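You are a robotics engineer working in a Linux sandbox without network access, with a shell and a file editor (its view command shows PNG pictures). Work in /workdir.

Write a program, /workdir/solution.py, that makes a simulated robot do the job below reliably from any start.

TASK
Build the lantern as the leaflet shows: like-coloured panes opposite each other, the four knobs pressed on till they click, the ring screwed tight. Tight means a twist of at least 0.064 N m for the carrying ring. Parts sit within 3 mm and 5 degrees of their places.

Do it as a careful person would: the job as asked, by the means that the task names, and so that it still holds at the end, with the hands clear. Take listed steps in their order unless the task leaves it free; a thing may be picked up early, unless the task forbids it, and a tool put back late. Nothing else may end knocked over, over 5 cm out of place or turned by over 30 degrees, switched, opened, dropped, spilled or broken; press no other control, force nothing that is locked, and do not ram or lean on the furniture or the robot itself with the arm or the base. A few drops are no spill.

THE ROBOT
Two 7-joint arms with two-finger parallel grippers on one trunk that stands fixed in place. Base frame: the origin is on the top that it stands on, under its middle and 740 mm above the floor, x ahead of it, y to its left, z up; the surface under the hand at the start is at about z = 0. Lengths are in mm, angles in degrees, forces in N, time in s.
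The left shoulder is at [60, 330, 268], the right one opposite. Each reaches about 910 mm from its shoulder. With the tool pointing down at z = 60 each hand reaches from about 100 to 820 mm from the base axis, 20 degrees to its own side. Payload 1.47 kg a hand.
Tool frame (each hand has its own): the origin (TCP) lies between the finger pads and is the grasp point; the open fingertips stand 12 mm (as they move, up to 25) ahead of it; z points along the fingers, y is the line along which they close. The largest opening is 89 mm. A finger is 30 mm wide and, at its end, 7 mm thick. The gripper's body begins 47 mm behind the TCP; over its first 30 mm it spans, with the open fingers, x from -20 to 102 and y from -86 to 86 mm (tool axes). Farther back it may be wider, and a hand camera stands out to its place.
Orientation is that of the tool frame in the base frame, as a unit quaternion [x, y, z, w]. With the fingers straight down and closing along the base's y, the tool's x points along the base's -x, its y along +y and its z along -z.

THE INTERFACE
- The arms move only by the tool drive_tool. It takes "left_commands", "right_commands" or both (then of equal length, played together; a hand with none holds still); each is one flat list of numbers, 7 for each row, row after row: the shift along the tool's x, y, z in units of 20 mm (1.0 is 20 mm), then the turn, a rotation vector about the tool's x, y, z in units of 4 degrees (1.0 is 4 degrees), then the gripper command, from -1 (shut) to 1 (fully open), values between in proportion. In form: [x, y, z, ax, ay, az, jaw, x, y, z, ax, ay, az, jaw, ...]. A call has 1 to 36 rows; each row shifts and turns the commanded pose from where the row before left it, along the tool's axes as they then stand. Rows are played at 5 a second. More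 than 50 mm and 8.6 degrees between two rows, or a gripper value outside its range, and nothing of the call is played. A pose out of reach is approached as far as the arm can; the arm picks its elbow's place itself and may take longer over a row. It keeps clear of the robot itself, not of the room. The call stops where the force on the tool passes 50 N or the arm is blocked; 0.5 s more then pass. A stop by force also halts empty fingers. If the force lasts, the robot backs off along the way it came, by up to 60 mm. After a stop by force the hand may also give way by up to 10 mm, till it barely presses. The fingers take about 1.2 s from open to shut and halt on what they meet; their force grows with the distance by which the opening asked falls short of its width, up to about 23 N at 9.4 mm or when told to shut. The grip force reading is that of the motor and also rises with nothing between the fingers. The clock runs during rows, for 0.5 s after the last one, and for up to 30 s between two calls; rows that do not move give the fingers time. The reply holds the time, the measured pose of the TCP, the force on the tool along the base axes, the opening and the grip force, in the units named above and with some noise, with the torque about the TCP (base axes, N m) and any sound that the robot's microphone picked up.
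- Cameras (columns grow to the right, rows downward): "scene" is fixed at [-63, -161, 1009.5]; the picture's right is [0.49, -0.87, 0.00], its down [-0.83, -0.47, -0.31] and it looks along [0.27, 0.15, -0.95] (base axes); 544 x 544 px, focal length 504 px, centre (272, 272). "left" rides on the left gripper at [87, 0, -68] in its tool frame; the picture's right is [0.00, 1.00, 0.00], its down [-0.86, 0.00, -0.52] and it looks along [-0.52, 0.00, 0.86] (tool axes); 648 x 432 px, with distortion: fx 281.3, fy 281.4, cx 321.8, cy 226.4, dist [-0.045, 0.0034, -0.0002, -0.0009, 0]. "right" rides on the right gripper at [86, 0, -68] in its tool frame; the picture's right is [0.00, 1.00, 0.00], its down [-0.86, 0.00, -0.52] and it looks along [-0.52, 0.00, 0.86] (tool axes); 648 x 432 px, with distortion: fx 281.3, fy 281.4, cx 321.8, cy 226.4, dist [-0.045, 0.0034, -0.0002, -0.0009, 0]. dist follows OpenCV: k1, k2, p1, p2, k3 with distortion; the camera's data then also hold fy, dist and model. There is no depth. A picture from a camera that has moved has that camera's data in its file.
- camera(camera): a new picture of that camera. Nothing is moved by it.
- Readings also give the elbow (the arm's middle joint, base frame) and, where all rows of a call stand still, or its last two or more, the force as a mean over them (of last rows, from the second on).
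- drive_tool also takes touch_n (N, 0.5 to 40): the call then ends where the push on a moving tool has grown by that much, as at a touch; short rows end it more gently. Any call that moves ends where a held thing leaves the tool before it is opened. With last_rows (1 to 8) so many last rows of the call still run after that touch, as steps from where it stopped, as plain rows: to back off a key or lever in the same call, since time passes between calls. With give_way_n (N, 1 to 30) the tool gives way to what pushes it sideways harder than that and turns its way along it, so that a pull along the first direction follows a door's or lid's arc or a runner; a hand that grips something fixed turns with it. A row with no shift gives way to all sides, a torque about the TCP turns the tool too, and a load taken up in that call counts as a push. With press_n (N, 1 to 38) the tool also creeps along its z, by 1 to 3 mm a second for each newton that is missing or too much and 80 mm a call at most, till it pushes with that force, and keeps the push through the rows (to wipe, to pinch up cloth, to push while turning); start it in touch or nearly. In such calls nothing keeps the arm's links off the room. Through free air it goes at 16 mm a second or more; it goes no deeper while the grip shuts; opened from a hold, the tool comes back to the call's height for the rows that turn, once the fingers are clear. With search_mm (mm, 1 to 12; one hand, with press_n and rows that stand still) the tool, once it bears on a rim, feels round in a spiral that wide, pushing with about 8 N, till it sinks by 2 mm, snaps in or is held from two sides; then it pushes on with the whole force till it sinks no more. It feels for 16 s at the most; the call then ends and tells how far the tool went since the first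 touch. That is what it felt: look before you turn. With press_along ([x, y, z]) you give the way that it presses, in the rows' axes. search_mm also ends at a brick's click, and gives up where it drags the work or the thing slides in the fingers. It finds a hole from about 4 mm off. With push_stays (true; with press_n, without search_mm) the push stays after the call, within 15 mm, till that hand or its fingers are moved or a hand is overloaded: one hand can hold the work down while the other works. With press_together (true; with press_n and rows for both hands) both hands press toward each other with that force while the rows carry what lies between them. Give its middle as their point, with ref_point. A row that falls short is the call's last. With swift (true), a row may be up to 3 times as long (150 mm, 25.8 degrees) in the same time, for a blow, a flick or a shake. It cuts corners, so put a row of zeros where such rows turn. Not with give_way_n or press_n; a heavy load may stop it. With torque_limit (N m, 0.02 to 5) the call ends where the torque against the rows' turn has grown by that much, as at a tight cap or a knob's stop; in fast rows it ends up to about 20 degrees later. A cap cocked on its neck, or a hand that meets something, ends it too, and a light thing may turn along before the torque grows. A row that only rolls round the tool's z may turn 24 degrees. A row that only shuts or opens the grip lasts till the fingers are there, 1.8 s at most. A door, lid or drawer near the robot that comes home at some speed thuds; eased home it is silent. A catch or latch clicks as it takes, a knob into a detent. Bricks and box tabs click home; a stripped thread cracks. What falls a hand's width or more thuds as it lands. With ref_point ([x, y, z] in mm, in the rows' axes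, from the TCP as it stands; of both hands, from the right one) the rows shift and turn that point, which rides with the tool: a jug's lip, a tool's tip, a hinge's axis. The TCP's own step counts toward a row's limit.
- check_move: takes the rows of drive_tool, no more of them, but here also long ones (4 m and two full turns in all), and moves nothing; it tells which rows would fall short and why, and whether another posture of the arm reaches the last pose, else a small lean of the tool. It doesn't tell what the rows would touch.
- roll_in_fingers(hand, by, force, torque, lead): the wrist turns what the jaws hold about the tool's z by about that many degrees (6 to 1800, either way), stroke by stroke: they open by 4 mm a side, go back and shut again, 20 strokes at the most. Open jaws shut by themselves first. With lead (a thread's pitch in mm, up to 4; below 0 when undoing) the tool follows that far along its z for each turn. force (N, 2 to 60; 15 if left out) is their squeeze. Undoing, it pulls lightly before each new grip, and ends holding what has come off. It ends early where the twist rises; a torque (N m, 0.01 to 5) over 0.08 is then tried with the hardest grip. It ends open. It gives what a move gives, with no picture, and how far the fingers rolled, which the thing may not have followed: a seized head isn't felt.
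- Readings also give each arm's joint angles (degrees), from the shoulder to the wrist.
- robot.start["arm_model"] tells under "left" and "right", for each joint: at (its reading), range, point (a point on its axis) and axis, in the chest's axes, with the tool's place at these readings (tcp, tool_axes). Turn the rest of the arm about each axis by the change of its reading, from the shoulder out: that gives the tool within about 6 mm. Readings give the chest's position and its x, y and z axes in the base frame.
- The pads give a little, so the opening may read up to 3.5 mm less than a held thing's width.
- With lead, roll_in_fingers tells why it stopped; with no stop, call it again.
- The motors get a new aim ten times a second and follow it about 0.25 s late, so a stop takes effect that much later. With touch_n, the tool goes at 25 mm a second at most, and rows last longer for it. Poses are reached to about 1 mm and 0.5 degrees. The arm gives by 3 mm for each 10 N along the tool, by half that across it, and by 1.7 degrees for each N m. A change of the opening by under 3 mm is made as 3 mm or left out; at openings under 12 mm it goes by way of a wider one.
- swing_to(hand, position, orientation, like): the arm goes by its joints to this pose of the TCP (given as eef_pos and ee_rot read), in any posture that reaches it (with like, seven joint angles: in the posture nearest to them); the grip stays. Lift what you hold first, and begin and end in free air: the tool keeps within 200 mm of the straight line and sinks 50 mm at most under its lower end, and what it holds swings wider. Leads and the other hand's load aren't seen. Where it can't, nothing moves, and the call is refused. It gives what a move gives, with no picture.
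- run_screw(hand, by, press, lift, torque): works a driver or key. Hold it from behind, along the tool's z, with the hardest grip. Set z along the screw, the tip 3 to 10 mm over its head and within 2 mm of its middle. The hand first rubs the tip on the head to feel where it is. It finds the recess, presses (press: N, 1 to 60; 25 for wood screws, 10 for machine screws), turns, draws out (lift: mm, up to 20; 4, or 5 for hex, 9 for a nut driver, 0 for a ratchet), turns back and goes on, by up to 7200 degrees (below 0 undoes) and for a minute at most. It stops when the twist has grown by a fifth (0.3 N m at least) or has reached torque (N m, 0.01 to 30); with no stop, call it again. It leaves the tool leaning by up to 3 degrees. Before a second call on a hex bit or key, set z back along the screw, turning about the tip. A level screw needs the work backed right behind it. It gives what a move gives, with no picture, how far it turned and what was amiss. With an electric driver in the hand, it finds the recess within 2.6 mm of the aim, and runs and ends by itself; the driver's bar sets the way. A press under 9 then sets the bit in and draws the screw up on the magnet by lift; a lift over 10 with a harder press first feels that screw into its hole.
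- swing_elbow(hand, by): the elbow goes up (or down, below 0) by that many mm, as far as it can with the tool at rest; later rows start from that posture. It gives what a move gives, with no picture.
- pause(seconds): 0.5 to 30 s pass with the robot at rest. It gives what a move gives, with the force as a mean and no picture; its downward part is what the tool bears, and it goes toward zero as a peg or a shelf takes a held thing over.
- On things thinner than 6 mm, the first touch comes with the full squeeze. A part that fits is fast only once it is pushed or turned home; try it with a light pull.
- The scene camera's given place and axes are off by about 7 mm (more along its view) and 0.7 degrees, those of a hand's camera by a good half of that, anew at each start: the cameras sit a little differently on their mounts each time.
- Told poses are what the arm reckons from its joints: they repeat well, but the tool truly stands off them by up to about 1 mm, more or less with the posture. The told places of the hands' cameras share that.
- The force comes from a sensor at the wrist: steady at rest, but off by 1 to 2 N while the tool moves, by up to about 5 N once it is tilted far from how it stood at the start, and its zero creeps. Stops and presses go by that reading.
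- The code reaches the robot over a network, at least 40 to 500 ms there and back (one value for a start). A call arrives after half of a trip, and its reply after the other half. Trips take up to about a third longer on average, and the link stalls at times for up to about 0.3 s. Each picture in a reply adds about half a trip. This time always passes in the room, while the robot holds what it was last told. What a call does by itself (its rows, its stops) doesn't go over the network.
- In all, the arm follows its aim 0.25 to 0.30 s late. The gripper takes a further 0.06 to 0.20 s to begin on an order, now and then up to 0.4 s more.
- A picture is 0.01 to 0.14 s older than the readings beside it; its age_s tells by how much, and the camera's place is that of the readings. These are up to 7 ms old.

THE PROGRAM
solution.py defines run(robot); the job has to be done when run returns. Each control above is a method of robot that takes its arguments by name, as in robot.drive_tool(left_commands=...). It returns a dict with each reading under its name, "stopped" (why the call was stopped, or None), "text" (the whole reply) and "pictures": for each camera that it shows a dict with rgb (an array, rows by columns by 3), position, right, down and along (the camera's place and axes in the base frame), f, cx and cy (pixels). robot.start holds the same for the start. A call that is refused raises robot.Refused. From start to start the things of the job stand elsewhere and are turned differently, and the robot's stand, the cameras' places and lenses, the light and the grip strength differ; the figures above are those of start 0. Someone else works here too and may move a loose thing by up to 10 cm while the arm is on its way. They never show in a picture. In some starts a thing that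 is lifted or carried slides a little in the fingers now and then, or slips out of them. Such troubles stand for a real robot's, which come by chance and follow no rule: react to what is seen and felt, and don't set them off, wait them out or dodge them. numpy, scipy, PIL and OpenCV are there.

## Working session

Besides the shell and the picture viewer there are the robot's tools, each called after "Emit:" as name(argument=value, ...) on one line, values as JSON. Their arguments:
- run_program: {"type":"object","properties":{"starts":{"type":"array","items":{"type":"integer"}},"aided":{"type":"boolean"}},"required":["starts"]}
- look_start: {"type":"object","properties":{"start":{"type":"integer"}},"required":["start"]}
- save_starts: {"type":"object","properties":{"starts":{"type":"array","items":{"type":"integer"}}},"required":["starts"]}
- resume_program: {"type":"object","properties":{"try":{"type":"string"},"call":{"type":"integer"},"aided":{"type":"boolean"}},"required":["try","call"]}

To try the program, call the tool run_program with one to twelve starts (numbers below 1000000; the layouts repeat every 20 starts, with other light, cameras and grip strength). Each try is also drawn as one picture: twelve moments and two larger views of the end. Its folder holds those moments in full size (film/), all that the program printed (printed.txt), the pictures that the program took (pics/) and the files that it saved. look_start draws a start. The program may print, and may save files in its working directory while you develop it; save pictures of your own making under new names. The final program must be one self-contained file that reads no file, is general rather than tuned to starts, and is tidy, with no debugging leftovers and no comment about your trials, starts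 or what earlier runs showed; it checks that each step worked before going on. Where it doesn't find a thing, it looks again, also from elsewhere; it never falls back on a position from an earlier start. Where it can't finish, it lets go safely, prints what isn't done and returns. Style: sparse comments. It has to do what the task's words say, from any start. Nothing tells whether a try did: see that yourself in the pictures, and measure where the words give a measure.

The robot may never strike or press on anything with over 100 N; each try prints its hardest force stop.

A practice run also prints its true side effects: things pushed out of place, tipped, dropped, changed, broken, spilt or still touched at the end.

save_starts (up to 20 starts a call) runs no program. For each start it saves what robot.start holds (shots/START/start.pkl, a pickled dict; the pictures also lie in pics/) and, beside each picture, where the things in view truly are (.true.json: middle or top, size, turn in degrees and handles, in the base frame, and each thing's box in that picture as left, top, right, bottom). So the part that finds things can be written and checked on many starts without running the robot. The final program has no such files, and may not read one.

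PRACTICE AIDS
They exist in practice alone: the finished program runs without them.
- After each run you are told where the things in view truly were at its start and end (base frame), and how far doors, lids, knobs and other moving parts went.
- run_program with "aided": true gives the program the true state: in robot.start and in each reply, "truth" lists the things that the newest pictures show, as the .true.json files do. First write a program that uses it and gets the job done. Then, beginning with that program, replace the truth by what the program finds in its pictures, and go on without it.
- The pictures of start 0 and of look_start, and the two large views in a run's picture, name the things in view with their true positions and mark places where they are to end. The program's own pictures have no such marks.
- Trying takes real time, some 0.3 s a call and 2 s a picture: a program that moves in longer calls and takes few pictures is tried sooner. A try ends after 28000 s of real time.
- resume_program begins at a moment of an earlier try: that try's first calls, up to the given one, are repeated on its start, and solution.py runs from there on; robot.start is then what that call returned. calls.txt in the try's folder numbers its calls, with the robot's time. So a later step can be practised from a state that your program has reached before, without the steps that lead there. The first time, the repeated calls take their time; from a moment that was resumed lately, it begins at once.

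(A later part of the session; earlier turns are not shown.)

```bash
cd /workdir; cat src/p3*.py src/p4*.py
```

```text
# ---------------------------------------------------------------- pictures

class Lens:
    """Corrections to the told place of a hand's camera."""

    def __init__(self):
        self.fix = np.zeros(6)
        self.offsets = []
        self.felt = np.array([-0.38, -0.25, 4.1])


def ramp(value, low, high):
    return np.clip((value - low) / (high - low), 0, 1)


class View:
    """One picture of a hand's camera."""

    def __init__(self, picture, lens, tcp, opening):
        self.rgb = picture['rgb']  #D
        self.image = cv2.GaussianBlur(picture['rgb'].astype(np.float32), (0, 0), 0.6)
        self.focal = np.array([picture['f'], picture.get('fy', picture['f'])], float)
        self.centre = np.array([picture['cx'], picture['cy']], float)
        self.dist = np.array(picture.get('dist', np.zeros(5)), float)
        told = shift(*picture['position'])
        axes = np.array([picture['right'], picture['down'], picture['along']]).T
        told[:3, :3] = Rotation.from_matrix(axes).as_matrix()
        self.told = told @ inverse(CAMERA)
        self.lens, self.opening = lens, opening
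        lens.offsets.append(self.told[:3, 3] - tcp)
        self.classify()
        self.place()

    def place(self, fix=None):
        fix = self.lens.fix if fix is None else fix
        self.tool = shift(*-np.median(self.lens.offsets, 0)) @ self.told
        pose = nudged(self.tool @ shift(*CAMERA[:3, 3]), fix)
        self.origin, self.axes = pose[:3, 3], pose[:3, :3] @ CAMERA[:3, :3]
        return self

    def classify(self):
        """Maps of the materials, with the felt's colour as the white balance."""
        levels = np.log(self.image + 4)
        tone = np.dstack([levels[..., 0] - levels[..., 1], levels[..., 2] - levels[..., 1], levels[..., 1]])
        green = (tone[..., 0] < -0.22) & (tone[..., 1] > -0.45) & (tone[..., 2] > 3.2)
        if green.mean() > 0.08:
            self.lens.felt = np.median(tone[green], 0)
        red, blue, light = np.moveaxis(tone - self.lens.felt, 2, 0)
        ground = green | (np.abs(red - 0.58) < 0.05) & (np.abs(blue - 0.05) < 0.05)
        if ground.mean() > 0.03:
            light = light - np.median(light[ground])
        felt, copper = ramp(red, 0.3, 0.16), ramp(red, 0.75, 0.9)
        grey = ramp(blue, 0.1, 0.2) * ramp(self.image[..., 1], 225, 190)
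        gold = 0.6 * np.clip((0.63 - red - blue) / 0.21, -1, 1.3) + 0.4 * np.clip(light / 0.8, -0.3, 2)
        gold = np.maximum(gold, ramp(self.image[..., 1], 190, 225)) * (1 - felt) * (1 - copper) * (1 - grey)
        maps = {'felt': 2 * felt - 1, 'dark': 2 * ramp(light, -0.35, -0.75) - 1, 'red': red,
                'white': 2 * ramp(np.abs(red - 0.38) + np.abs(blue - 0.26), 0.2, 0.1) * ramp(light, 0.1, 0.4) - 1,
                'gold': gold * ramp(light, -0.9, -0.3), 'copper': (2 * copper - 1) * ramp(light, -1.6, -1.0)}
        for outline in cv2.findContours((maps['copper'] > 0.3).astype(np.uint8), cv2.RETR_EXTERNAL, cv2.CHAIN_APPROX_SIMPLE)[0]:
            cv2.drawContours(maps['copper'], [outline], -1, 1, cv2.FILLED)
        maps['brass'] = 2 * ramp(maps['gold'], 0.2, 0.7) - 1
        self.maps = {name: values.astype(np.float32) for name, values in maps.items()}

    def project(self, points):
        seen = (points - self.origin) @ self.axes
        plane = seen[..., :2] / seen[..., 2:].clip(1)
        x, y = plane[..., :1], plane[..., 1:]
        r = (x * x + y * y).clip(0, 4)
        k1, k2, p1, p2, k3 = self.dist
        skew = np.concatenate([2 * p1 * x * y + p2 * (r + 2 * x * x), p1 * (r + 2 * y * y) + 2 * p2 * x * y], -1)
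        return (plane * (1 + r * (k1 + r * (k2 + r * k3))) + skew) * self.focal + self.centre

    def rays(self, pixels):
        plane = ((np.asarray(pixels, float) - self.centre) / self.focal).reshape(-1, 1, 2)
        plane = cv2.undistortPoints(plane, np.eye(3), self.dist).reshape(-1, 2)
        return np.c_[plane, np.ones(len(plane))] @ self.axes.T

    def on_level(self, pixels, z):
        rays = self.rays(pixels)
        return self.origin + rays * (z - self.origin[2]) / rays[:, 2:].clip(None, -1e-3)

    def inside(self, pixels, margin=4):
        return ((pixels > margin) & (pixels < np.array(self.image.shape[1::-1]) - margin - 1)).all(-1)

    def sample(self, image, pixels):
        pixels = np.atleast_3d(pixels if pixels.ndim == 3 else pixels[None]).clip(-9, 9999).astype(np.float32)
        return cv2.remap(image, pixels, None, cv2.INTER_LINEAR)

    def shows(self, points, boxes):
        """Which of the points lie in the picture and behind neither the fingers nor a box."""
        shown = self.inside(self.project(points), 8) & ((points - self.origin) @ self.axes[:, 2] > 30)
        for box in list(boxes) + self.fingers():
            shown &= ~box.hides(self.origin, points - self.origin, 0, 0.97)
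        return shown

    def fingers(self):
        return gripper_boxes(self.tool, self.opening)[:6]

    def hidden(self, boxes, margin):
        """Which pixels show one of the boxes."""
        rows, columns = self.image.shape[:2]
        rays = self.rays(grid(np.arange(0.5, rows, 2), np.arange(0.5, columns, 2))[:, ::-1])
        rays /= length(rays)[:, None]
        mask = np.zeros(len(rays), np.uint8)
        for box in boxes:
            towards = box.pose[:3, 3] - self.origin
            near = (rays @ towards) ** 2 > towards @ towards - length(box.half + margin) ** 2
            mask[near] |= box.hides(self.origin, rays[near], margin)
        return cv2.resize(mask.reshape(-1, (columns + 1) // 2), (columns, rows), interpolation=cv2.INTER_NEAREST) > 0


# ---------------------------------------------------------------- fitting edges

def line(a, b, step=1.5, gap=0.0):
    """Points on an edge: each row holds a place and the edge's direction."""
    a, b = np.array(a, float), np.array(b, float)
    way = (b - a) / length(b - a)
    places = a + span(gap, length(b - a) - gap, step)[:, None] * way
    return np.c_[places, np.tile(way, (len(places), 1))]


def rectangle(x, y, z, step, gap=1.5):
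    corners = [(x[0], y[0], z), (x[1], y[0], z), (x[1], y[1], z), (x[0], y[1], z)]
    return np.vstack([line(a, b, step, gap) for a, b in zip(corners, corners[1:] + corners[:1])])


def rim(radius, z, count, x=0.0, y=0.0):
    around = circle(1, 0, count)
    return np.c_[around * radius + (x, y, z), np.cross(UP, around)]


def placed(pose, edges):
    return np.c_[moved(pose, edges[:, :3]), edges[:, 3:] @ pose[:3, :3].T]


def finger_edges(opening):
    end, edges = fingertip(opening), []
    for side in (1, -1):
        inner, outer = side * (opening / 2 + 0.12), side * (opening / 2 + 6.97)
        edges += [line((15.07, inner + 2.9 * side, end - 1.73), (15.07, outer - side, end - 1.73), 0.6),
                  line((16, outer, end - 4), (16, outer, end - 11)),
                  line((11, inner, end - 1.41), (-10, inner, end - 1.41), 2.4),
                  line((-14.71, inner, end - 6), (-14.71, inner, end - 30), 2.7)]
    return np.vstack(edges)


def normals(view, edges):
    pixels = view.project(edges[:, :3])
    way = view.project(edges[:, :3] + 0.2 * edges[:, 3:]) - pixels
    return pixels, way[:, ::-1] * (1, -1) / (length(way)[:, None] + 1e-9)


def find_edges(view, edges, reach):
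    """The strongest step within reach of each edge point: its pixel, normal and weight."""
    pixels, across = normals(view, edges)
    steps = np.arange(-reach - 1, reach + 1.01, 0.5)
    profile = view.sample(view.image, pixels[:, None] + steps[None, :, None] * across[:, None])
    slope, steps = length(profile[:, 2:] - profile[:, :-2]), steps[1:-1]
    best = np.argmax((slope * np.exp(-0.5 * (steps / reach) ** 2))[:, 1:-1], 1) + 1
    a, b, c = (slope[np.arange(len(best)), best + k] for k in (-1, 0, 1))
    offset = steps[best] + 0.5 * np.clip(0.5 * (a - c) / np.minimum(a - 2 * b + c, -1e-3), -1, 1)
    good = view.inside(pixels, reach + 2) & (b > 5) & (b >= a) & (b >= c)
    return pixels + offset[:, None] * across, across, good * np.minimum(1, b / 15)


def fit_edges(views, model, guess, spread, reaches=(5, 3, 2, 2)):
    """Fits model(parameters, view) to the pictures; also gives the share of its edges that is matched."""
    values, prior = np.array(guess, float), 1 / np.array(spread, float) ** 2
    for reach in reaches:
        found = [find_edges(view, model(values, view), reach) for view in views]
        trust = np.concatenate([weight for _, _, weight in found])

        def errors(trial):
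            places = [view.project(model(trial, view)[:, :3]) for view in views]
            return np.concatenate([((at - seen) * across).sum(1) for at, (seen, across, _) in zip(places, found)])

        error = errors(values)
        slopes = np.array([errors(values + step) - error for step in np.eye(len(values)) * 0.01]) / 0.01
        change = np.zeros(len(values))
        for _ in range(6):
            weighted = slopes * trust / (1 + ((error + change @ slopes) * 4 / reach) ** 2)
            change = -np.linalg.solve(weighted @ slopes.T + np.diag(prior), weighted @ error + (values - guess) * prior)
        values = values + change
    return values, np.mean((np.abs(errors(values)) < 0.8) & (trust > 0.3))


def fit_pose(views, edges, pose, spread, reaches=(5, 3, 2, 2)):
    step, matched = fit_edges(views, lambda step, view: placed(nudged(pose, step), edges), np.zeros(6), spread, reaches)
    return nudged(pose, step), matched


def best_offset(views, edges, offsets):
    """The offset that lays the edges on the strongest steps of the pictures."""
    score = 0
    for view in views:
        across = normals(view, edges)[1]
        pixels = view.project(edges[None, :, :3] + offsets[:, None])
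        slope = length(view.sample(view.image, pixels + across) - view.sample(view.image, pixels - across))
        score = score + (np.minimum(slope, 40) * view.inside(pixels)).sum(1)
    return offsets[np.argmax(score)]


def seek_pose(view, edges, pose, reach, spread, boxes=()):
    """Fits the edges that the picture can show, after a search so far along each of the pose's axes."""
    edges = edges[view.shows(moved(pose, edges[:, :3]), boxes)]
    if len(edges) < 20:
        return pose, 0.0
    offsets = grid(*[span(-size, size, 0.6) for size in reach])
    pose = shift(*best_offset([view], placed(pose, edges), offsets @ pose[:3, :3].T)) @ pose
    return fit_pose([view], edges, pose, spread, (4, 3, 2, 2))


PLINTH_HEIGHT = 38
PLINTH_EDGES = np.vstack([rectangle((-56.05, 56.05), (-56.05, 56.05), PLINTH_HEIGHT, 4)] + [
    rectangle((43 * i - 5.25, 43 * i + 5.25), (43 * j - 5.25, 43 * j + 5.25), PLINTH_HEIGHT, 1.5) for i, j in CORNERS])
ROOF_EDGES = np.vstack([rectangle((-56, 56), (-56, 56), 3, 4)] + [rim(3.9, 3, 14, 43 * i, 43 * j) for i, j in CORNERS])
POST_TOP_EDGES = np.vstack([rectangle((3.5 * i, 6.1 * i), (3.5 * j, 6.1 * j), 110, 0.7, 0.6) for i, j in CORNERS])
# Posts and panes are seen from their +x side.
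POST_EDGES = np.vstack([POST_TOP_EDGES] + [edge for y in (1, -1) for edge in (
    line((7, 7 * y, 40), (7, 7 * y, 75), 5), line((7, 2.6 * y, 106.5), (7, 6.4 * y, 106.5), 0.4),
    line((7, 7 * y, 106.5), (6.1, 6.1 * y, 110), 0.7, 0.5), line((7, 2 * y, 106.5), (6.1, 3.5 * y, 110), 0.7, 0.5))])
PANE_TOP_EDGES = np.vstack([line((-37, y, 93), (37, y, 93), 5) for y in (1.5, -1.5)]
                           + [line((x, -0.6, 93), (x, 0.6, 93), 0.15) for x in (39, -39)])
PANE_EDGES = np.vstack([PANE_TOP_EDGES, line((39, -0.6, 0), (39, 0.6, 0), 0.15)]
                       + [line((39, y, 3), (39, y, 90), 6) for y in (1.5, -1.5)])


def calibrate_on_fingers(lens, views):
    """Finds where the camera sits on its mount from the fingers' outline."""
    offsets = grid(*[span(-12, 12, 1)] * 3)
    score = 0
    for view in views:
        edges = placed(view.place(np.zeros(6)).tool, finger_edges(view.opening))
        across = normals(view, edges)[1] * 2
        pixels = view.project(edges[None, :, :3] - (offsets @ view.tool[:3, :3].T)[:, None])
        step = length(view.sample(view.image, pixels + across) - view.sample(view.image, pixels - across))
        score = score + np.minimum(step, 30).sum(1)

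    def model(fix, view):
        return placed(view.place(fix).tool, finger_edges(view.opening))

    fits = []
    for _ in range(4):
        best = offsets[np.argmax(score)]
        score[length(offsets - best) < 4] = 0
        fits.append(fit_edges(views, model, [*best, 0, 0, 0], [5] * 3 + [0.5] * 3, (4, 3, 2, 2)))
    lens.fix, matched = max(fits, key=lambda fit: fit[1])
    for view in views:
        view.place()
    return matched


def calibrate_on_plinth(lens, views, plinth):
    """Refines the camera's place and the plinth's pose together."""
    def model(values, view):
        view.place(values[6:])
        fingers = placed(view.tool, finger_edges(view.opening))
        return np.vstack([placed(nudged(plinth, values), PLINTH_EDGES), fingers])

    values, matched = fit_edges(views, model, [0] * 6 + list(lens.fix), [5, 5, 3, 1, 1, 3] + [3] * 3 + [1] * 3)
    lens.fix = values[6:]
    for view in views:
        view.place()
    return nudged(plinth, values), matched


# ---------------------------------------------------------------- loose parts and their outlines

def lathe(profile):
    return [np.vstack([circle(r0, z0), circle(r1, z1)]) for (z0, r0), (z1, r1) in zip(profile, profile[1:])]


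def brick(x, y, low, high):
    return grid((-x, x), (-y, y), (low, high))


def hoop(radius, tube, height):
    ball = np.vstack([circle(tube, 0, 8), circle(tube, 0, 8)[:, [0, 2, 1]], circle(tube, 0, 8)[:, [2, 0, 1]]])
    knots = circle(radius, 0, 12)[:, [0, 2, 1]] + (0, 0, height)
    return [np.vstack([a + ball, b + ball]) for a, b in zip(knots, np.roll(knots, 1, 0))]


class Kind:
    """A sort of part.

    pieces: convex pieces of its outline; solids: (half x, half y, low, high, round) for keeping clear;
    lying: the tilt of its axis and the height of its middle where it lies flat;
    period: the turn about its axis after which it looks the same.
    """

    def __init__(self, name, material, pieces, solids, lying, period):
        self.name, self.material, self.solids, self.lying, self.period = name, material, solids, lying, period
        self.symmetric = period < 90
        self.points = np.vstack(pieces)
        self.cuts = np.cumsum([0] + [len(piece) for piece in pieces])
        self.half = np.ptp(self.points, axis=0) / 2
        self.middle = np.array([0, 0, self.half[2]])
        self.cloud = np.vstack([self.points] + [grid(span(-x, x, 14), span(-y, y, 14), span(low, high, 14))
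                                                for x, y, low, high, rounded in solids if not rounded and x > 6])

    def pose(self, middle, direction, slope, roll=90):
        return flat(*middle, direction) @ turn(y=slope) @ turn(z=roll) @ shift(*-self.middle)


KNOB = Kind('knob', 'brass', lathe([(0, 7), (3, 7), (5.5, 5.6), (9, 8), (17, 8), (22, 4.2), (26, 0.8)]),
            [(8, 8, 0, 20, True), (5, 5, 20, 26, True)], (87, 8), 20)
RING = Kind('ring', 'brass', lathe([(0, 9.5), (8, 9.3), (13, 7), (16, 4)]) + hoop(15, 3.1, 30),
            [(9.5, 9.5, 0, 16, True), (18, 3, 21, 39, False), (13, 3, 15, 48, False)], (99, 6.3), 180)
BURNER = Kind('burner', 'copper',
              lathe([(32, 2), (30, 21), (20, 20.3), (14.5, 17.8), (11, 14), (8.5, 11), (5, 15), (0, 14.7)]),
              [(16, 16, 0, 12, True), (21, 21, 12, 32, True)], (76, 18.5), 20)
POST = Kind('post', 'brass', [brick(5, 5, 0, 16), brick(7, 7, 16, 110)] + lathe([(110, 3), (124, 1.5)]),
            [(5, 5, 0, 16, False), (7, 7, 16, 110, False), (3, 3, 110, 124, True)], (90, 7), 90)
PANE = Kind('pane', 'brass', [brick(39, 1.5, 0, 93)], [(39, 1.5, 0, 93, False)], (90, 1.5), 180)
ROOF = Kind('roof', 'brass', [brick(56, 56, 0, 3)] + lathe([(3, 34), (18, 32), (38, 11), (54, 12), (65, 2.5)]),
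            [(56, 56, 0, 3, False), (34, 34, 3, 26, True), (25, 25, 26, 37, True), (12, 12, 37, 54, True),
             (2.5, 2.5, 54, 65, True)], (0, 32.5), 90)
PLINTH = Kind('plinth', 'brass', [brick(64, 64, 0, 24), brick(56, 56, 24, 38)] + lathe([(38, 21), (43, 21)]),
              [(64, 64, 0, 24, False), (56, 56, 24, 38, False), (21, 21, 38, 43, True)], (0, 21.5), 90)
LANTERN = Kind('lantern', 'brass', [brick(64, 64, 0, 197)],
               [(64, 64, 0, 24, False), (56, 56, 24, 162, False), (25, 25, 162, 197, True)], (0, 98), 90)
SMALL = (KNOB, RING, BURNER)


class Part:
    """state is one of racked, loose, held, fitted and lost."""

    def __init__(self, kind, pose, score=0.0, state='loose'):
        self.kind, self.pose, self.score, self.state = kind, pose, score, state
        self.leaning = self.inspected = self.red = False

    @property
    def middle(self):
        return moved(self.pose, self.kind.middle)

    def boxes(self):
        return [Box(self.pose, (-x, x), (-y, y), (low, high), x * rounded) for x, y, low, high, rounded in self.kind.solids]


class Patch:
    """An enlarged cut of a material map, on which outlines are drawn and scored."""
    ZOOM = 3

    def __init__(self, view, kind, middle, values, room=16):
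        self.view, self.kind = view, kind
        scale = view.focal[0] / max(30, (middle - view.origin) @ view.axes[:, 2])
        self.area = (self.ZOOM * scale) ** -2
        size = int(min(200, (length(kind.half) + room) * scale))
        self.corner = np.round(view.project(middle)) - size
        warp = np.c_[np.eye(2) / self.ZOOM, self.corner]
        self.values = cv2.warpAffine(values, warp, (2 * size * self.ZOOM,) * 2,
                                     flags=cv2.INTER_LINEAR | cv2.WARP_INVERSE_MAP)

    def outline(self, pose):
        pixels = (self.view.project(moved(pose, self.kind.points)) - self.corner) * self.ZOOM
        pixels = (pixels.clip(-2000, 2000) * 16).astype(np.int32)
        mask = np.zeros(self.values.shape, np.uint8)
        # A standing burner's wall mirrors the ground: only its top counts.
        cuts = self.kind.cuts[:2] if self.kind is BURNER and pose[2, 2] > 0.95 else self.kind.cuts
        for first, last in zip(cuts, cuts[1:]):
            cv2.fillConvexPoly(mask, cv2.convexHull(pixels[first:last]), 1, cv2.LINE_8, 4)
        return mask

    def score(self, pose):
        mask = self.outline(pose)
        return cv2.mean(self.values, mask)[0] * cv2.countNonZero(mask) * self.area

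    def slide(self, pose):
        """The pose shifted, on its level, to where its outline fits best."""
        mask = self.outline(pose)
        x, y, width, height = cv2.boundingRect(mask)
        if not width:
            return pose, 0.0
        match = cv2.matchTemplate(self.values[::2, ::2].copy(),
                                  mask[y:y + height:2, x:x + width:2].astype(np.float32), cv2.TM_CCORR)
        _, best, _, at = cv2.minMaxLoc(match)
        middle = moved(pose, self.kind.middle)
        pixel = self.view.project(middle) + (2 * np.array(at) - (x, y)) / self.ZOOM
        return shift(*(self.view.on_level(pixel, middle[2])[0] - middle)) @ pose, 4 * best * self.area

    def fill(self, pose):
        """How wholly the outline is filled with the material where it can be seen, up to 1."""
        mask = self.outline(pose)
        return cv2.mean(self.values, mask)[0] / max(0.35, cv2.mean(np.abs(self.values), mask)[0])

    def contrast(self, pose):
        """How much more of the material lies inside the outline than around it, from 0 to 2."""
        mask = self.outline(pose)
        width = 2 * int(3 / np.sqrt(self.area)) + 1
        around = cv2.dilate(mask, np.ones((width, width), np.uint8)) - mask
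        return cv2.mean(self.values, mask)[0] - cv2.mean(self.values, around)[0]


def fit_outline(patches, posed, count, stiffness=0.0):
    """The pose posed(step) whose outline fits best; a unit step should move it by about a millimetre."""
    def misfit(step):
        return np.sum(stiffness * step ** 2) - np.mean([patch.score(posed(step)) for patch in patches])

    best = np.zeros(count)
    for size in (2.0, 0.8):
        simplex = best + np.vstack([np.zeros(count), np.eye(count) * size])
        found = minimize(misfit, best, method='Nelder-Mead',
                         options={'initial_simplex': simplex, 'xatol': size / 10, 'fatol': 1, 'maxfev': 40 * count})
        best = found.x
    return Part(patches[0].kind, posed(best), -found.fun)


def refine(patches, pose, free):
    """Fits the outline: on its level only, or free in all directions."""
    kind = patches[0].kind
    middle = moved(pose, kind.middle)
    swing = np.degrees(1 / kind.half[2])
    level_axis = turn(z=heading(pose[:3, 2]))[:3, 1]

    def posed(step):
        x, y, yaw, z, lean, roll = np.r_[step, np.zeros(6 - len(step))]
        about = flat(x, y, z, yaw * swing) @ turn(*level_axis * lean * swing)
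        return shift(*middle) @ about @ shift(*-middle) @ pose @ turn(z=6 * roll)

    return fit_outline(patches, posed, (5 if kind.symmetric else 6) if free else 3)


def guesses(patch, place, level, leaning):
    """Poses of a part near a place, the best fitting first: lying or standing, or else leaning on something."""
    kind = patch.kind
    slope, height = kind.lying
    if not leaning:
        rests = [(slope, 0, height, 360), (0, 0, kind.half[2], kind.period)] + [(134, 0, 10.5, 360)] * (kind is KNOB)
    elif kind.symmetric:
        rests = [(slope + lean, 0, height + 2, 360) for lean in (22, -22)]
    else:
        rests = [(slope + lean, roll, height + 7, 360) for lean, roll in ((20, -30), (20, 30), (10, -55), (10, 55), (-20, 0))]
    poses = [kind.pose((*place[:2], level + height), direction, slope, 90 + roll)
             for slope, roll, height, most in rests for direction in range(0, most, 20)]
    return sorted((Part(kind, *patch.slide(pose)) for pose in poses), key=lambda part: -part.score)
```

```bash
cd /workdir; cat src/p5*.py
```

```text
# ---------------------------------------------------------------- the table and what stands on it

FELT = 12
FELT_EDGES = rectangle((-114, 114), (-354, 354), FELT, 8)
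POST_HOLES = [shift(70, 170 + 50 * i, 16) for i in range(4)]
PANE_SLOTS = [shift(40, -163 - 50 * i, 16.3) for i in range(4)]
ROOF_REST = shift(-50, 250, 20)
PEGS = [(85, -85)] + [(-63, -150 - 50 * i) for i in range(4)]
LEAFLET_LEAN = turn(y=28.7)
LEAFLET_EDGES = placed(LEAFLET_LEAN, np.vstack(
    [line((0, -210, 1), (0, 210, 1), 8)] + [line((0, y, 1), (0, y, 200), 8) for y in (-210, 210)]))
COUNTS = {BURNER: 1, KNOB: 4, RING: 1}
WORK_AREA = (40, 680), (-620, 680)


def from_above(views, material, z, step, boxes=()):
    """A material's map on one level: the mean over the pictures that show each place."""
    x, y = (np.arange(*limits, step) for limits in WORK_AREA)
    points = grid(x, y, [z]).reshape(len(x), len(y), 3)
    total, count = 0, 0
    for view in views:
        pixels = view.project(points)
        shown = view.inside(pixels) & (view.sample(view.maps['dark'], pixels) < 0.5)
        total = total + shown * view.sample(view.maps[material], pixels)
        count = count + shown
    values = total / np.maximum(count, 1)
    for box in boxes:
        values[box.distance(points) < 0] = -1
    return values.astype(np.float32), points


def best_match(values, points, shape, radius, yaws):
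    """The flat pose at which the weights shape(x, y) agree best with the map, and how well, up to 1."""
    step = points[1, 0, 0] - points[0, 0, 0]
    side = np.arange(-(radius // step), radius // step + 1) * step
    best = -np.inf, None
    for yaw in yaws:
        weights = shape(*moved(turn(z=-yaw), grid(side, side, [0])).T[:2]).reshape(len(side), -1).astype(np.float32)
        match = cv2.filter2D(values, -1, weights / np.abs(weights).sum(), borderType=cv2.BORDER_CONSTANT)
        at = np.unravel_index(np.argmax(match), match.shape)
        if match[at] > best[0]:
            best = match[at], flat(*points[at][:2], 0, yaw)
    return best[1], best[0]


def framed(half_x, half_y, band):
    def shape(x, y):
        out = np.maximum(np.abs(x) - half_x, np.abs(y) - half_y)
        return (out < 0) * 1.0 - (out >= 0) * (out < band)
    return shape


def find_tray(views):
    pose, match = best_match(*from_above(views, 'felt', FELT, 4), framed(114, 354, 20), 400, range(-16, 17))
    pose, matched = fit_pose(views, FELT_EDGES, pose, [6, 6, 0.01, 0.01, 0.01, 1], (4, 3, 2, 2))
    if match < 0.2 or matched < 0.08:
        raise Failed('the tray is not seen')
    return pose


def find_leaflet(views):
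    def front(x, y):
        return (np.abs(y) < 210) * (np.abs(x) < 14) * np.sign(x) - (np.abs(np.abs(y) - 220) < 10) * (np.abs(x - 5) < 5)

    pose, match = best_match(*from_above(views, 'white', 0, 3), front, 240, range(-24, 25))
    if match < 0.3:
        return None
    return fit_pose(views, LEAFLET_EDGES, pose, [5, 15, 0.01, 0.01, 0.01, 2], (10, 6, 4, 2))[0]


def four_holes(view, place):
    """The flat pose near a place at which one picture shows dark holes at the four corners, and how clearly."""
    side = span(-100, 100, 1)
    points = (grid(side, side, [0]) + place).reshape(len(side), len(side), 3)
    pixels = view.project(points)
    light = np.log(view.sample(view.image, pixels)[..., 1] + 4)
    holes = cv2.morphologyEx(light, cv2.MORPH_BLACKHAT, np.ones((15, 15), np.uint8)).clip(0, 0.5) * view.inside(pixels)
    holes = cv2.GaussianBlur(holes.astype(np.float32), (0, 0), 2.5)
    best = 0, np.eye(4)
    for yaw in np.arange(0, 90, 1.5):
        corners = np.round(moved(turn(z=yaw), [(43 * i, 43 * j, 0) for i, j in CORNERS])).astype(int)
        match = np.sort([holes[65 + x:136 + x, 65 + y:136 + y] for x, y, _ in corners], 0)[:3].mean(0)
        x, y = np.unravel_index(np.argmax(match), match.shape)
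        if match[x, y] > best[0]:
            best = match[x, y], flat(*points[65 + x, 65 + y], yaw)
    return best[1], best[0]


def fit_plate(views, place, edges, height):
    """Fits the plinth's or the roof's top plate, which may lie tilted over the tray's edge."""
    fits = []
    for view in views:
        pose, clarity = four_holes(view, place)
        if clarity > 0.08:
            ray = (pose[:3, 3] - view.origin) / (view.origin[2] - place[2])
            for drop in (0, 6, 12):
                start = raised(shift(*ray * drop) @ pose, -height)
                start = fit_pose([view], edges, start, [4, 4, 3, 5, 5, 2], (4, 3, 2))[0]
                fits.append(fit_pose(views, edges, start, [3, 3, 4, 3, 3, 2], (4, 3, 2, 2)))
    return max(fits, key=lambda fit: fit[1], default=(None, 0))


class Scene:
    """What is known of the table: the tray, the leaflet and every part."""

    def __init__(self, bases):
        self.tray = self.leaflet = None
        self.parts = []
        self.stand = [cylinder(np.eye(4), 62, 0, 230), cylinder(shift(-20), 60, 0, 1100)]
        self.bases = [cylinder(shift(*base[:2]), 72, 0, 335) for base in bases]

    def of(self, kind, *states):
        return [part for part in self.parts if part.kind is kind and (not states or part.state in states)]

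    def standing(self, without=()):
        return [part for part in self.parts if part.state not in ('held', 'lost') and part not in without]

    def backdrop(self):
        return [] if self.leaflet is None else [Box(self.leaflet @ LEAFLET_LEAN, (0, 150), (-210, 210), (0, 302))]

    def furniture(self):
        boxes = self.stand + self.bases + self.backdrop()
        if self.tray is not None:
            boxes += [Box(self.tray, (-5, 85), (-335, -141), (0, 32)), Box(self.tray, (55, 85), (149, 346), (0, 32))]
            boxes += [Box(self.tray, (-100, 0), (y - 5, y + 5), (0, 20)) for y in (225, 275)]
            boxes += [cylinder(self.tray @ shift(*peg), 2.5, 0, 24) for peg in PEGS]
        return boxes

    def ground(self):
        tray = [] if self.tray is None else [Box(self.tray, (-120, 120), (-360, 360), (-20, FELT))]
        return tray + [block(np.eye(4), 2000, -500, 0)]

    def things(self, without=()):
        return self.furniture() + [box for part in self.standing(without) for box in part.boxes()]

    def obstacles(self, without=(), hand=None):
        shoulders = [cylinder(shift(*hand.base[:2] * (1, -1)), 100, 195, 340)] if hand else []
        return self.ground() + self.things(without) + shoulders

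    def in_arms_way(self, hand):
        own = min(self.bases, key=lambda box: box.distance(hand.base))
        return [box for box in self.obstacles(hand=hand) if box is not own]

    def with_lantern(self, site):
        """The scene as it will be when the lantern stands at a site."""
        later = copy(self)
        later.parts = [part for part in self.standing() if part.kind in SMALL and part.state == 'loose'] + [Part(LANTERN, site)]
        return later

    def height(self):
        return max([140] + [moved(part.pose, part.kind.points)[:, 2].max() for part in self.standing()])

    def from_edge(self, place):
        """How far a place lies outside the tray's edge; below 0 on the tray."""
        x, y, _ = np.abs(moved(inverse(self.tray), place))
        return max(x - 120, y - 360)

    def level(self, place):
        return FELT if self.from_edge(place) < 0 else 0

    def stock_racks(self):
        for kind, places in ((POST, POST_HOLES), (PANE, PANE_SLOTS), (ROOF, [ROOF_REST])):
            self.parts += [Part(kind, self.tray @ place, state='racked') for place in places]

    def find_plinth(self, views):
        taken = [block(roof.pose, 75, -100, 100) for roof in self.of(ROOF, 'racked')] + self.furniture()
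        values, points = from_above(views, 'brass', FELT + PLINTH_HEIGHT, 2, taken)
        pose, match = best_match(values, points, framed(57, 57, 24), 116, range(0, 90, 6))
        place = pose[:3, 3] + UP * (FELT + PLINTH_HEIGHT)
        pose, matched = fit_plate(self.best_views(views, place, self.of(PLINTH))[:3], place, PLINTH_EDGES, PLINTH_HEIGHT)
        log('plinth', match, matched, pose is not None and ps(pose))  #D
        return pose if match > 0.3 and matched > 0.3 else None

    def best_views(self, views, place, without=()):
        """The pictures that show a place, those from the most nearly above and most freely first."""
        around, boxes = np.vstack([circle(10, 4, 6), circle(22, 4, 6)]) + place, self.things(without)
        seen = [(view.shows(around, boxes).mean(), view) for view in views]
        rank = [(length(view.origin - place) / share ** 2, view) for share, view in seen if share > 0.4]
        return [view for _, view in sorted(rank, key=lambda entry: entry[0])]

    def evidence(self, view, without=()):
        """Maps of where a picture shows loose brass or copper; 0 where a known thing is in the way."""
        known = self.bases + self.backdrop() + [box for part in self.standing(without) for box in part.boxes()]
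        shown = ~view.hidden(known, 2.5) & ~view.hidden(view.fingers(), 0)
        border = view.hidden([Box(self.tray, (x, x), (-357, 357), (11, 11)) for x in (-117, 117)]
                             + [Box(self.tray, (-117, 117), (y, y), (11, 11)) for y in (-357, 357)], 3.5)
        brass = np.where(border, ramp(view.maps['gold'], 0.6, 1.0) - 0.4, view.maps['brass'])
        return {'brass': brass * shown, 'copper': view.maps['copper'] * shown}

    def find_small(self, views, without=()):
        """The small parts in the pictures that are not yet known, the clearest first."""
        maps = {view: self.evidence(view, without) for view in views}
        found = []
        for material in ('copper', 'brass'):
            tried = []
            for place in spots({view: maps[view][material] for view in views}):
                pair = self.best_views(views, place, without)[:2]
                if (not pair or any(length(place - other) < 12 for other in tried)
                        or any(box.distance(place) < 5 for part in found for box in part.boxes())):
                    continue
                tried.append(place)
                best = None
                for kind in (KNOB, RING) if material == 'brass' else (BURNER,):
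                    patches = [Patch(view, kind, place, maps[view][material], 12 + kind.half.max()) for view in pair]
                    part = self.identify(patches, place)
                    if part is not None and (best is None or part.score > 1.3 * best.score):
                        best = part
                found += [best] if best else []
        return distinct(found)

    def take_stock(self, views):
        """Gives the small parts that are lost or not yet known the places where the pictures show them."""
        found = self.find_small(views)
        for kind, count in COUNTS.items():
            self.parts += [Part(kind, None, state='lost') for _ in range(count - len(self.of(kind)))]
            for part, seen in zip(self.of(kind, 'lost'), [part for part in found if part.kind is kind]):
                part.pose, part.leaning, part.inspected, part.state = seen.pose, seen.leaning, False, 'loose'
                tlog(views, part)  #D

    def tell_colours(self, views):
        """Marks the two redder panes as red."""
        def redness(pane):
            points, boxes = moved(pane.pose, grid(span(-26, 26, 3), [0], span(30, 82, 3))), self.things([pane])
            values = [view.sample(view.maps['red'], view.project(points))[0][view.shows(points, boxes)] for view in views
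                      if abs(moved(inverse(pane.pose), view.origin)[1]) > 60]
            if not sum(map(len, values)):
                raise Failed('a pane is not seen')
            log('  redness', np.mean(np.concatenate(values)))  #D
            return np.mean(np.concatenate(values))

        for pane in sorted(self.of(PANE), key=redness)[2:]:
            pane.red = True

    def identify(self, patches, place):
        """The part as the patches show it, or None."""
        kind = patches[0].kind
        near_edge = abs(self.from_edge(place)) < 14 + 2 * kind.half.max()
        levels = (0, FELT) if near_edge else (self.level(place),)
        fits = [refine(patches, guess.pose, False) for level in levels for guess in guesses(patches[0], place, level, False)[:2]]
        part = max(fits, key=lambda fit: fit.score)
        if min(patch.fill(part.pose) for patch in patches) < 0.15 * (not near_edge):
            return None
        floor = self.level(part.middle)
        sunk = abs(moved(part.pose, kind.points)[:, 2].min() - floor) > 3
        starts = [part] + guesses(patches[0], place, 0 if near_edge else floor, True)[:3]
        free = max((refine(patches, start.pose, True) for start in starts), key=lambda fit: fit.score)
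        flat_score = part.score  #D
        if len(patches) > 1 and (sunk or free.score > 1.1 * part.score):
            part, part.leaning = free, True
        fill, contrast = np.mean([(patch.fill(part.pose), patch.contrast(part.pose)) for patch in patches], 0)
        log('  ident', kind.name, part.middle, ps(part.pose)[-20:], 'lean', part.leaning, '%.0f/%.0f fill %.2f con %.2f' % (flat_score, free.score, fill, contrast))  #D
        return part if fill > 0.7 and contrast > 0.8 and -4 < part.middle[2] - floor < 45 else None


def spots(maps):
    """Places where the pictures agree that the material lies on the table or the tray, the strongest first."""
    x, y = (np.arange(*limits, 2) for limits in WORK_AREA)
    best = np.full((len(x), len(y)), -1.0)
    heights = np.zeros(best.shape)
    for z in (8, 20, 30):
        points = grid(x, y, [z]).reshape(len(x), len(y), 3)
        total, count = 0, 0.3
        for view, values in maps.items():
            pixels = view.project(points)
            weight = view.inside(pixels) * (view.origin[2] / length(points - view.origin)) ** 6
            seen = view.sample(values, pixels)
            total, count = total + weight * seen, count + weight * np.abs(seen)
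        blobs = cv2.GaussianBlur(total / count, (0, 0), 2)
        heights[blobs > best] = z
        best = np.maximum(best, blobs)
    found = []
    while best.max() > 0.1 and len(found) < 40:
        i, j = np.unravel_index(np.argmax(best), best.shape)
        found.append(np.array([x[i], y[j], heights[i, j]]))
        cv2.circle(best, (int(j), int(i)), 7, -1, -1)
    return found


def distinct(parts):
    """The best of each group of sightings that overlap."""
    kept = []
    for part in sorted(parts, key=lambda part: -part.score):
        if all(min(box.distance(part.middle) for box in other.boxes()) > 4 for other in kept):
            kept.append(part)
    return kept
```

```bash
cd /workdir; cat src/p6*.py src/p7*.py
```

```text
# ---------------------------------------------------------------- grasps

Grasp = namedtuple('Grasp', 'tool held width opening cost')

# A standing part: how far down its axis the fingertips go, its width there and the opening to come with.
UPRIGHT = {PLINTH: (38.8, 42, 58), BURNER: (16, 42, 56), POST: (75, 14, 32), PANE: (66, 3, 22), ROOF: (42, 24, 44),
           KNOB: (7.5, 16, 28), RING: (23, 6, 26)}
# A lying part: the place on its axis to hold it by, its offset in the fingers and how far they reach past it.
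# The first hold leaves the part's foot free, so that it can be fitted.
LYING = {BURNER: [(25, 0, 9)], KNOB: [(13, -7, 5.8)], RING: [(30, 0, 4.2), (6, 10, 5.5)]}


def upright_grasps(part):
    tip, width, opening = UPRIGHT[part.kind]
    held = turn(x=180) @ shift(z=-tip - fingertip(width))
    return [Grasp(part.pose @ turn(z=yaw) @ inverse(held), held, width, opening, 0) for yaw in range(0, 360, part.kind.period)]


def grasp_from_above(part, place, offset, depth, skew, lean, cant, slack, cost):
    frame = flat(*moved(part.pose, (0, 0, place)), heading(part.pose[:3, 2]) + 180 + skew)
    frame = frame @ turn(y=lean) @ turn(x=cant) @ DOWN @ shift(-offset)
    x, y, z = moved(inverse(frame) @ part.pose, part.kind.points).T
    y = y[(np.abs(x) < 16) & (z < depth + 3)]
    width = np.ptp(y)
    tool = frame @ shift(0, y.min() + width / 2, depth - fingertip(width))
    return Grasp(tool, inverse(tool) @ part.pose, width, width + slack, cost)


def fitting_grasps(part):
    """Grasps in which the part can go straight to its seat, the best first."""
    if tilt(part.pose) < 12:
        yield from upright_grasps(part)
    elif part.kind is BURNER:
        for cost, (lean, cant) in enumerate(product((-30, -15, -42, 0), (0, -12, 12))):
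            yield grasp_from_above(part, *LYING[BURNER][0], 0, lean, cant, 14, cost)
    elif not part.leaning and abs(tilt(part.pose) - part.kind.lying[0]) < 10:
        for slack in (11, 6):
            yield grasp_from_above(part, *LYING[part.kind][0], 0, 0, 0, slack, 11 - slack)


@lru_cache(None)
def variations():
    """Ways of coming at a part, each with its cost, the plainest first."""
    ways = product((0, 180, 25, -25, 155, -155, 90, -90), (0, 14, -14, 28, -28, 42, -42), (0, 14, -14), (0, 9, -9),
                   (0, 2, 3.5), (11, 6))
    return sorted((abs(np.sin(np.radians(skew))) * 9 + abs(lean) / 7 + abs(cant) / 4 + abs(offset) / 6 + less * 1.5
                   + (11 - slack) * 0.6, skew, lean, cant, offset, less, slack) for skew, lean, cant, offset, less, slack in ways)


def any_grasps(part):
    """Grasps that will do for laying the part down elsewhere, the best first."""
    if tilt(part.pose) < 12:
        yield from upright_grasps(part)
    for cost, skew, lean, cant, offset, less, slack in variations():
        for place, shifted, depth in LYING[part.kind]:
            by_socket = part.kind is RING and shifted
            aside = offset / 3 + shifted * np.cos(np.radians(skew)) if by_socket else offset
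            grasp = grasp_from_above(part, place, aside, depth - less, skew, lean, cant, slack, cost)
            if grasp.width < 26 if by_socket else not (part.kind is RING and part.leaning and abs(skew) != 90):
                yield grasp


# ---------------------------------------------------------------- routes

Route = namedtuple('Route', 'hand top near goal joints cost grasp', defaults=[None])


def cloud_of(opening, kind=None, held=None):
    """The gripper's points in the tool frame, with those of its load."""
    points, room = gripper_cloud(round(opening))
    if kind is None:
        return points, room
    return np.vstack([points, moved(held, kind.cloud)]), np.r_[room, np.zeros(len(kind.cloud))]


def room_along(poses, cloud, boxes, least=-np.inf):
    room = 40
    for pose in poses:
        room = clearance(moved(pose, cloud[0]), cloud[1], boxes, room)
        if room < least:
            break
    return room


def follow(hand, joints, poses, boxes):
    """The posture in which the arm ends when it follows the poses from a posture, or None."""
    for pose in poses:
        reached = hand.arm.solve(pose, joints, 12)
        if not len(reached) or np.abs(reached[0] - joints).max() > 40:
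            return None
        joints = reached[0]
        if clearance(hand.arm.spine(joints)[1], np.full(10, 45), boxes) < 0:
            return None
    return joints


def plan_route(scene, hand, goal, opening, back, load=(), without=(), slanted=False, least=0.8):
    """The way down from flying height to a pose by way of a pose near it, or None.

    load is (kind, pose in the tool frame); it is kept clear from the near pose up.
    """
    boxes = scene.obstacles(without, hand)
    bare, loaded = cloud_of(opening), cloud_of(opening, *load)
    room = room_along([goal], bare, boxes)
    postures = hand.postures(goal) if room >= least else []
    axis = -goal[:3, 2]
    ways = [(UP, UP)] + [(axis, UP), (axis, axis)] * bool(slanted and 0.5 < axis[2] < 0.99)
    for first, second in ways if postures else ():
        near = shift(*first * back) @ goal
        rise = max(10, scene.height() + 40 - moved(near, loaded[0])[:, 2].min())
        top = shift(*second * rise / second[2]) @ near
        if (room_along(along(goal, near, 12), bare, boxes, least) < least
                or room_along(along(near, top, 25), loaded, boxes, 3) < 3 or room_along([top], loaded, boxes) < 12
                or first is axis and room_along(along(goal, near, 12)[1:], loaded, boxes, 0) < 0):
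            continue
        for posture in postures[:3]:
            joints = follow(hand, posture, along(goal, near, 60) + along(near, top, 60)[1:], scene.in_arms_way(hand))
            if joints is not None:
                cost = hand.arm.strain(posture)[0] + hand.effort(joints) + 2 * max(0, 2 - room)
                return Route(hand, top, near, goal, joints, cost)
    return None


def easiest(routes, batch=6):
    """The routes that exist, sorted by their cost a few at a time."""
    routes = filter(None, routes)
    while some := list(islice(routes, batch)):
        yield from sorted(some, key=lambda route: route.cost)


def pick_routes(scene, hands, part, grasps, least=0.8):
    boxes = scene.obstacles([part])
    back = {POST: 64, PANE: 55, ROOF: 55}.get(part.kind, 50)
    for grasp in grasps:
        if grasp.opening < 88 and all(room_along([grasp.tool], cloud_of(opening), boxes) >= least
                                      for opening in (grasp.width, grasp.opening)):
            for hand in hands:
                route = plan_route(scene, hand, grasp.tool, grasp.opening, back, (part.kind, grasp.held), [part],
                                   part.kind in SMALL, least)
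                if route:
                    yield route._replace(cost=route.cost + grasp.cost, grasp=grasp)


# How far above its seat a part first meets it, and from how far above the seat is looked at.
ENTRY = {BURNER: (6, 40), POST: (16, 48), PANE: (94, 122), ROOF: (14, 110), KNOB: (10, 34), RING: (10, 34)}


def seat_routes(scene, hand, kind, held, opening, seat):
    for yaw in range(0, 360, kind.period if kind in (POST, PANE, ROOF) else 15):
        yield plan_route(scene, hand, seat @ turn(z=yaw) @ inverse(held), opening, ENTRY[kind][1], (kind, held))


def vantages(scene, hands, place, distance, load=()):
    """Routes to poses from which a camera looks at a place."""
    for farther, lean in ((0, 8), (30, 20), (70, 31), (130, 20), (200, 31)):
        for yaw, hand in product(range(0, 360, 45), hands):
            tool = flat(*place, yaw) @ turn(y=lean) @ DOWN
            tool = tool @ shift(*-moved(CAMERA, (0, 0, distance + farther)))
            eye = moved(tool, CAMERA[:3, 3])
            if not any(box.hides(eye, place + UP * 8 - eye, 0, 0.85) for box in scene.things()):
                route = plan_route(scene, hand, tool, 89, 0, least=10)
                yield route and route._replace(cost=route.cost + farther / 10)


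def rest_routes(scene, later, takers, hand, opening):
    """Routes that lay a hand's load down where each of the takers could later pick it up for fitting."""
    kind, pose = hand.part.kind, hand.pose @ hand.held
    slope, height = kind.lying if tilt(hand.part.pose) > 12 else (0, kind.half[2])
    places = grid(span(170, 510, 20), span(-420, 420, 20), [25])
    free = np.min([box.distance(places) for box in scene.things() + later.things()], 0)
    costs = np.minimum(free, 110) / -40 + length(places - hand.pose[:3, 3]) / 400 + np.abs(places[:, 1]) / 300
    costs += [1.5 * (scene.level(place) == 0) + 99 * (abs(scene.from_edge(place)) < 32) for place in places]
    points, room = cloud_of(opening, kind, hand.held)
    for place in places[np.argsort(costs + 99 * (free < 42))[:120:2]]:
        for direction in range(0, 360, 45):
            laid = Part(kind, kind.pose((*place[:2], scene.level(place) + height), direction, slope))
            if not all(any(pick_routes(later, [taker], laid, islice(fitting_grasps(laid), 4), 1.5)) for taker in takers):
                continue
            for share in (1, 0.6, 0):
                tool = turn(z=direction) @ turn(y=share * (slope - tilt(pose))) @ turn(z=-heading(pose[:3, 2])) @ hand.pose
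                tool[:3, 3] += laid.middle - moved(tool @ hand.held, kind.middle)
                tool = raised(tool, scene.level(place) + 1 - (moved(tool, points)[:, 2] - room).min())
                if moved(tool @ hand.held, kind.points)[:, 2].min() < scene.level(place) + 7:
                    route = plan_route(scene, hand, tool, opening, 45, (kind, hand.held))
                    yield route and route._replace(cost=route.cost + 5 * (1 - share))


# ---------------------------------------------------------------- moving the hands

class Crew:
    """Moves the two hands about the scene, one at a time."""

    def __init__(self, robot):
        self.hands = [Hand(robot, 'left'), Hand(robot, 'right')]
        self.scene = Scene([hand.base for hand in self.hands])
        SCENE[0] = self.scene  #D

    def cloud(self, hand):
        return cloud_of(max(0, hand.opening), *((hand.part.kind, hand.held) if hand.part else ()))

    def move(self, hand, pose, **options):
        hand.go(pose, **options)
        if hand.stopped:
            raise Failed(f'the {hand.name} hand was stopped ({hand.stopped})')

    def leave(self, hand):
        """Goes back up the way that the hand came."""
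        while hand.way_out:
            self.move(hand, hand.way_out[0], step=40)
            hand.way_out.pop(0)

    def swing(self, hand, joints, pose=None, halvings=2):
        pose = hand.arm.forward(joints)[0][0] if pose is None else pose
        if hand.swing(pose, joints):
            return True
        return (halvings > 0 and self.swing(hand, (hand.joints + joints) / 2, None, halvings - 1)
                and self.swing(hand, joints, pose, halvings - 1))

    def fly(self, hand, pose, joints):
        """Swings to a pose at flying height, by way of higher postures if need be."""
        self.leave(hand)
        boxes, cloud = self.scene.obstacles(hand=hand), self.cloud(hand)
        high = hand.postures(flat(340, 230 * hand.side, 440, 135 * hand.side) @ DOWN)[0]
        lifted = [np.r_[high[:4], wrist[4:]] for wrist in (hand.joints, (hand.joints + joints) / 2, joints)]
        least = min(10, room_along(hand.arm.forward([hand.joints, joints])[0], cloud, boxes) - 1)
        for stops in ([], lifted[1:2], [high], lifted[::2], [lifted[0], high, lifted[2]]):
            legs = zip([hand.joints, *stops], [*stops, joints])
            path = np.vstack([np.linspace(a, b, int(np.abs(a - b).max() / 4) + 2) for a, b in legs])
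            if room_along(hand.arm.forward(path)[0], cloud, boxes, least) >= least:
                return all(self.swing(hand, stop) for stop in stops) and self.swing(hand, joints, pose)
        log('   no flight', hand.joints, joints)  #D
        return False

    def park(self, hand):
        if not hand.parked:
            pose = flat(250, 540 * hand.side, 400, 60 * hand.side) @ DOWN
            hand.parked = any(self.fly(hand, pose, joints) for joints in hand.postures(pose)[:3])
            if not hand.parked:
                raise Failed(f'the {hand.name} hand cannot get out of the way')

    def cuts_across(self, route):
        """Whether the hand can go straight on to the route's near pose."""
        hand = route.hand
        return (hand.way_out and length(rotation_between(hand.aim, route.near)) < 100 and apart(hand.aim, route.near) < 330
                and room_along(along(hand.aim, route.near, 15), self.cloud(hand), self.scene.obstacles(hand=hand), 9) >= 9
                and follow(hand, hand.joints, along(hand.aim, route.near, 60) + [route.goal],
                           self.scene.in_arms_way(hand)) is not None
                and hand.can_go(route.near, route.goal, route.near, route.top))

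    def approach(self, routes):
        """Takes a hand to the near pose of the first of the routes that works."""
        for route in islice(routes, 10):
            hand = route.hand
            log(' route', hand.name, 'cost %.1f' % route.cost, ps(route.goal), route.joints.round())  #D
            self.park(next(other for other in self.hands if other is not hand))
            hand.parked = False
            if self.cuts_across(route):
                self.move(hand, route.near, step=40, wait=1)
                hand.way_out = [route.top]
            elif self.fly(hand, route.top, route.joints) and hand.can_go(route.near, route.goal):
                if hand.part is None:
                    hand.open(route.grasp.opening if route.grasp else 89)
                hand.way_out = [route.top]
                self.move(hand, route.near, wait=1)
            else:
                continue
            if apart(hand.pose, route.near) < 4:
                if hand.part is None:
                    hand.open(route.grasp.opening if route.grasp else 89)
                return route
        raise Failed('no hand can get there')

    def views_of(self, place, count, distance=175, hands=None):
        """Pictures of a place from different sides."""
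        def sight(eye):
            return (eye - place) / length(eye - place)

        routes = list(islice(filter(None, vantages(self.scene, hands or self.hands, place, distance)), 14))
        views = []
        while len(views) < count:
            routes.sort(key=lambda route: route.cost + route.hand.effort(route.joints))
            if views and not routes:
                break
            views.append(self.approach(routes).hand.look('view'))
            routes = [route for route in routes if sight(moved(route.goal, CAMERA[:3, 3])) @ sight(views[-1].origin) < 0.9]
        return views

    def sweep(self):
        """Pictures of the whole table, from straight above."""
        views = []
        for hand in sorted(self.hands, key=lambda hand: hand.parked):
            for x, y in ((250, 80), (250, 250), (250, 420), (410, 420), (410, 250), (410, 80)):
                tool = flat(x, y * hand.side, self.scene.height() + 180, 90 * hand.side) @ turn(y=31) @ DOWN
                route = plan_route(self.scene, hand, tool @ shift(*-CAMERA[:3, 3]), 89, 0, least=5)
                if route:
                    views.append(self.approach([route]).hand.look('sweep'))
        return views

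    def ease(self, hand, rest):
        """Backs off until the force on the tool is as it was at rest."""
        hand.aim = hand.pose
        for _ in range(4):
            if length(hand.force - rest) > 2:
                hand.go(shift(*(hand.force - rest) * (0.2, 0.2, 0.42)) @ hand.aim, step=3, wait=1)
                hand.aim = hand.pose

    def press(self, hand, force, rows=8, **options):
        """Presses straight down for a moment."""
        rest = hand.force
        hand.drive(hand.still(rows), press_n=force, press_along=(-UP @ hand.pose[:3, :3]).tolist(), **options)
        self.ease(hand, rest)

    def lower(self, hand, goal, entry):
        """Lowers the load into its seat; where it meets a rim, it tries a little to either side."""
        across = np.cross(UP, goal[:3, 1])
        for offset in (0, 3, -3, 6, -6):
            seat = shift(*across * offset) @ goal
            hand.go(raised(seat, entry + 4), step=5, touch_n=4)
            if not hand.stopped:
                hand.go(raised(seat, entry - 5), step=1.5, touch_n=4)
            if not hand.stopped:
                hand.go(raised(seat, -4), step=4, touch_n=6)
            log('  short by %.1f' % (hand.pose[2, 3] - goal[2, 3]))  #D
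            if 2.5 < hand.pose[2, 3] - goal[2, 3] < entry - 3:
                self.press(hand, 11, 12)
                log('  pressed, short by %.1f' % (hand.pose[2, 3] - goal[2, 3]))  #D
            short = hand.pose[2, 3] - goal[2, 3]
            if abs(short) < 2.5:
                return
            self.move(hand, raised(hand.aim, max(entry + 4 - short, 4)), step=4)
            if not -2.5 < short < entry + 3:
                break
        raise Failed(f'the {hand.part.kind.name} does not go into its seat')

    def let_go(self, hand, opening, state):
        hand.part.pose, hand.part.state = hand.pose @ hand.held, state
        hand.part = None
        hand.grip(opening)
        self.move(hand, between(hand.aim, hand.way_out[0], min(1, 25 / max(1, apart(hand.aim, hand.way_out[0])))), step=8)
        self.move(hand, hand.way_out.pop(0), wait=1)
```

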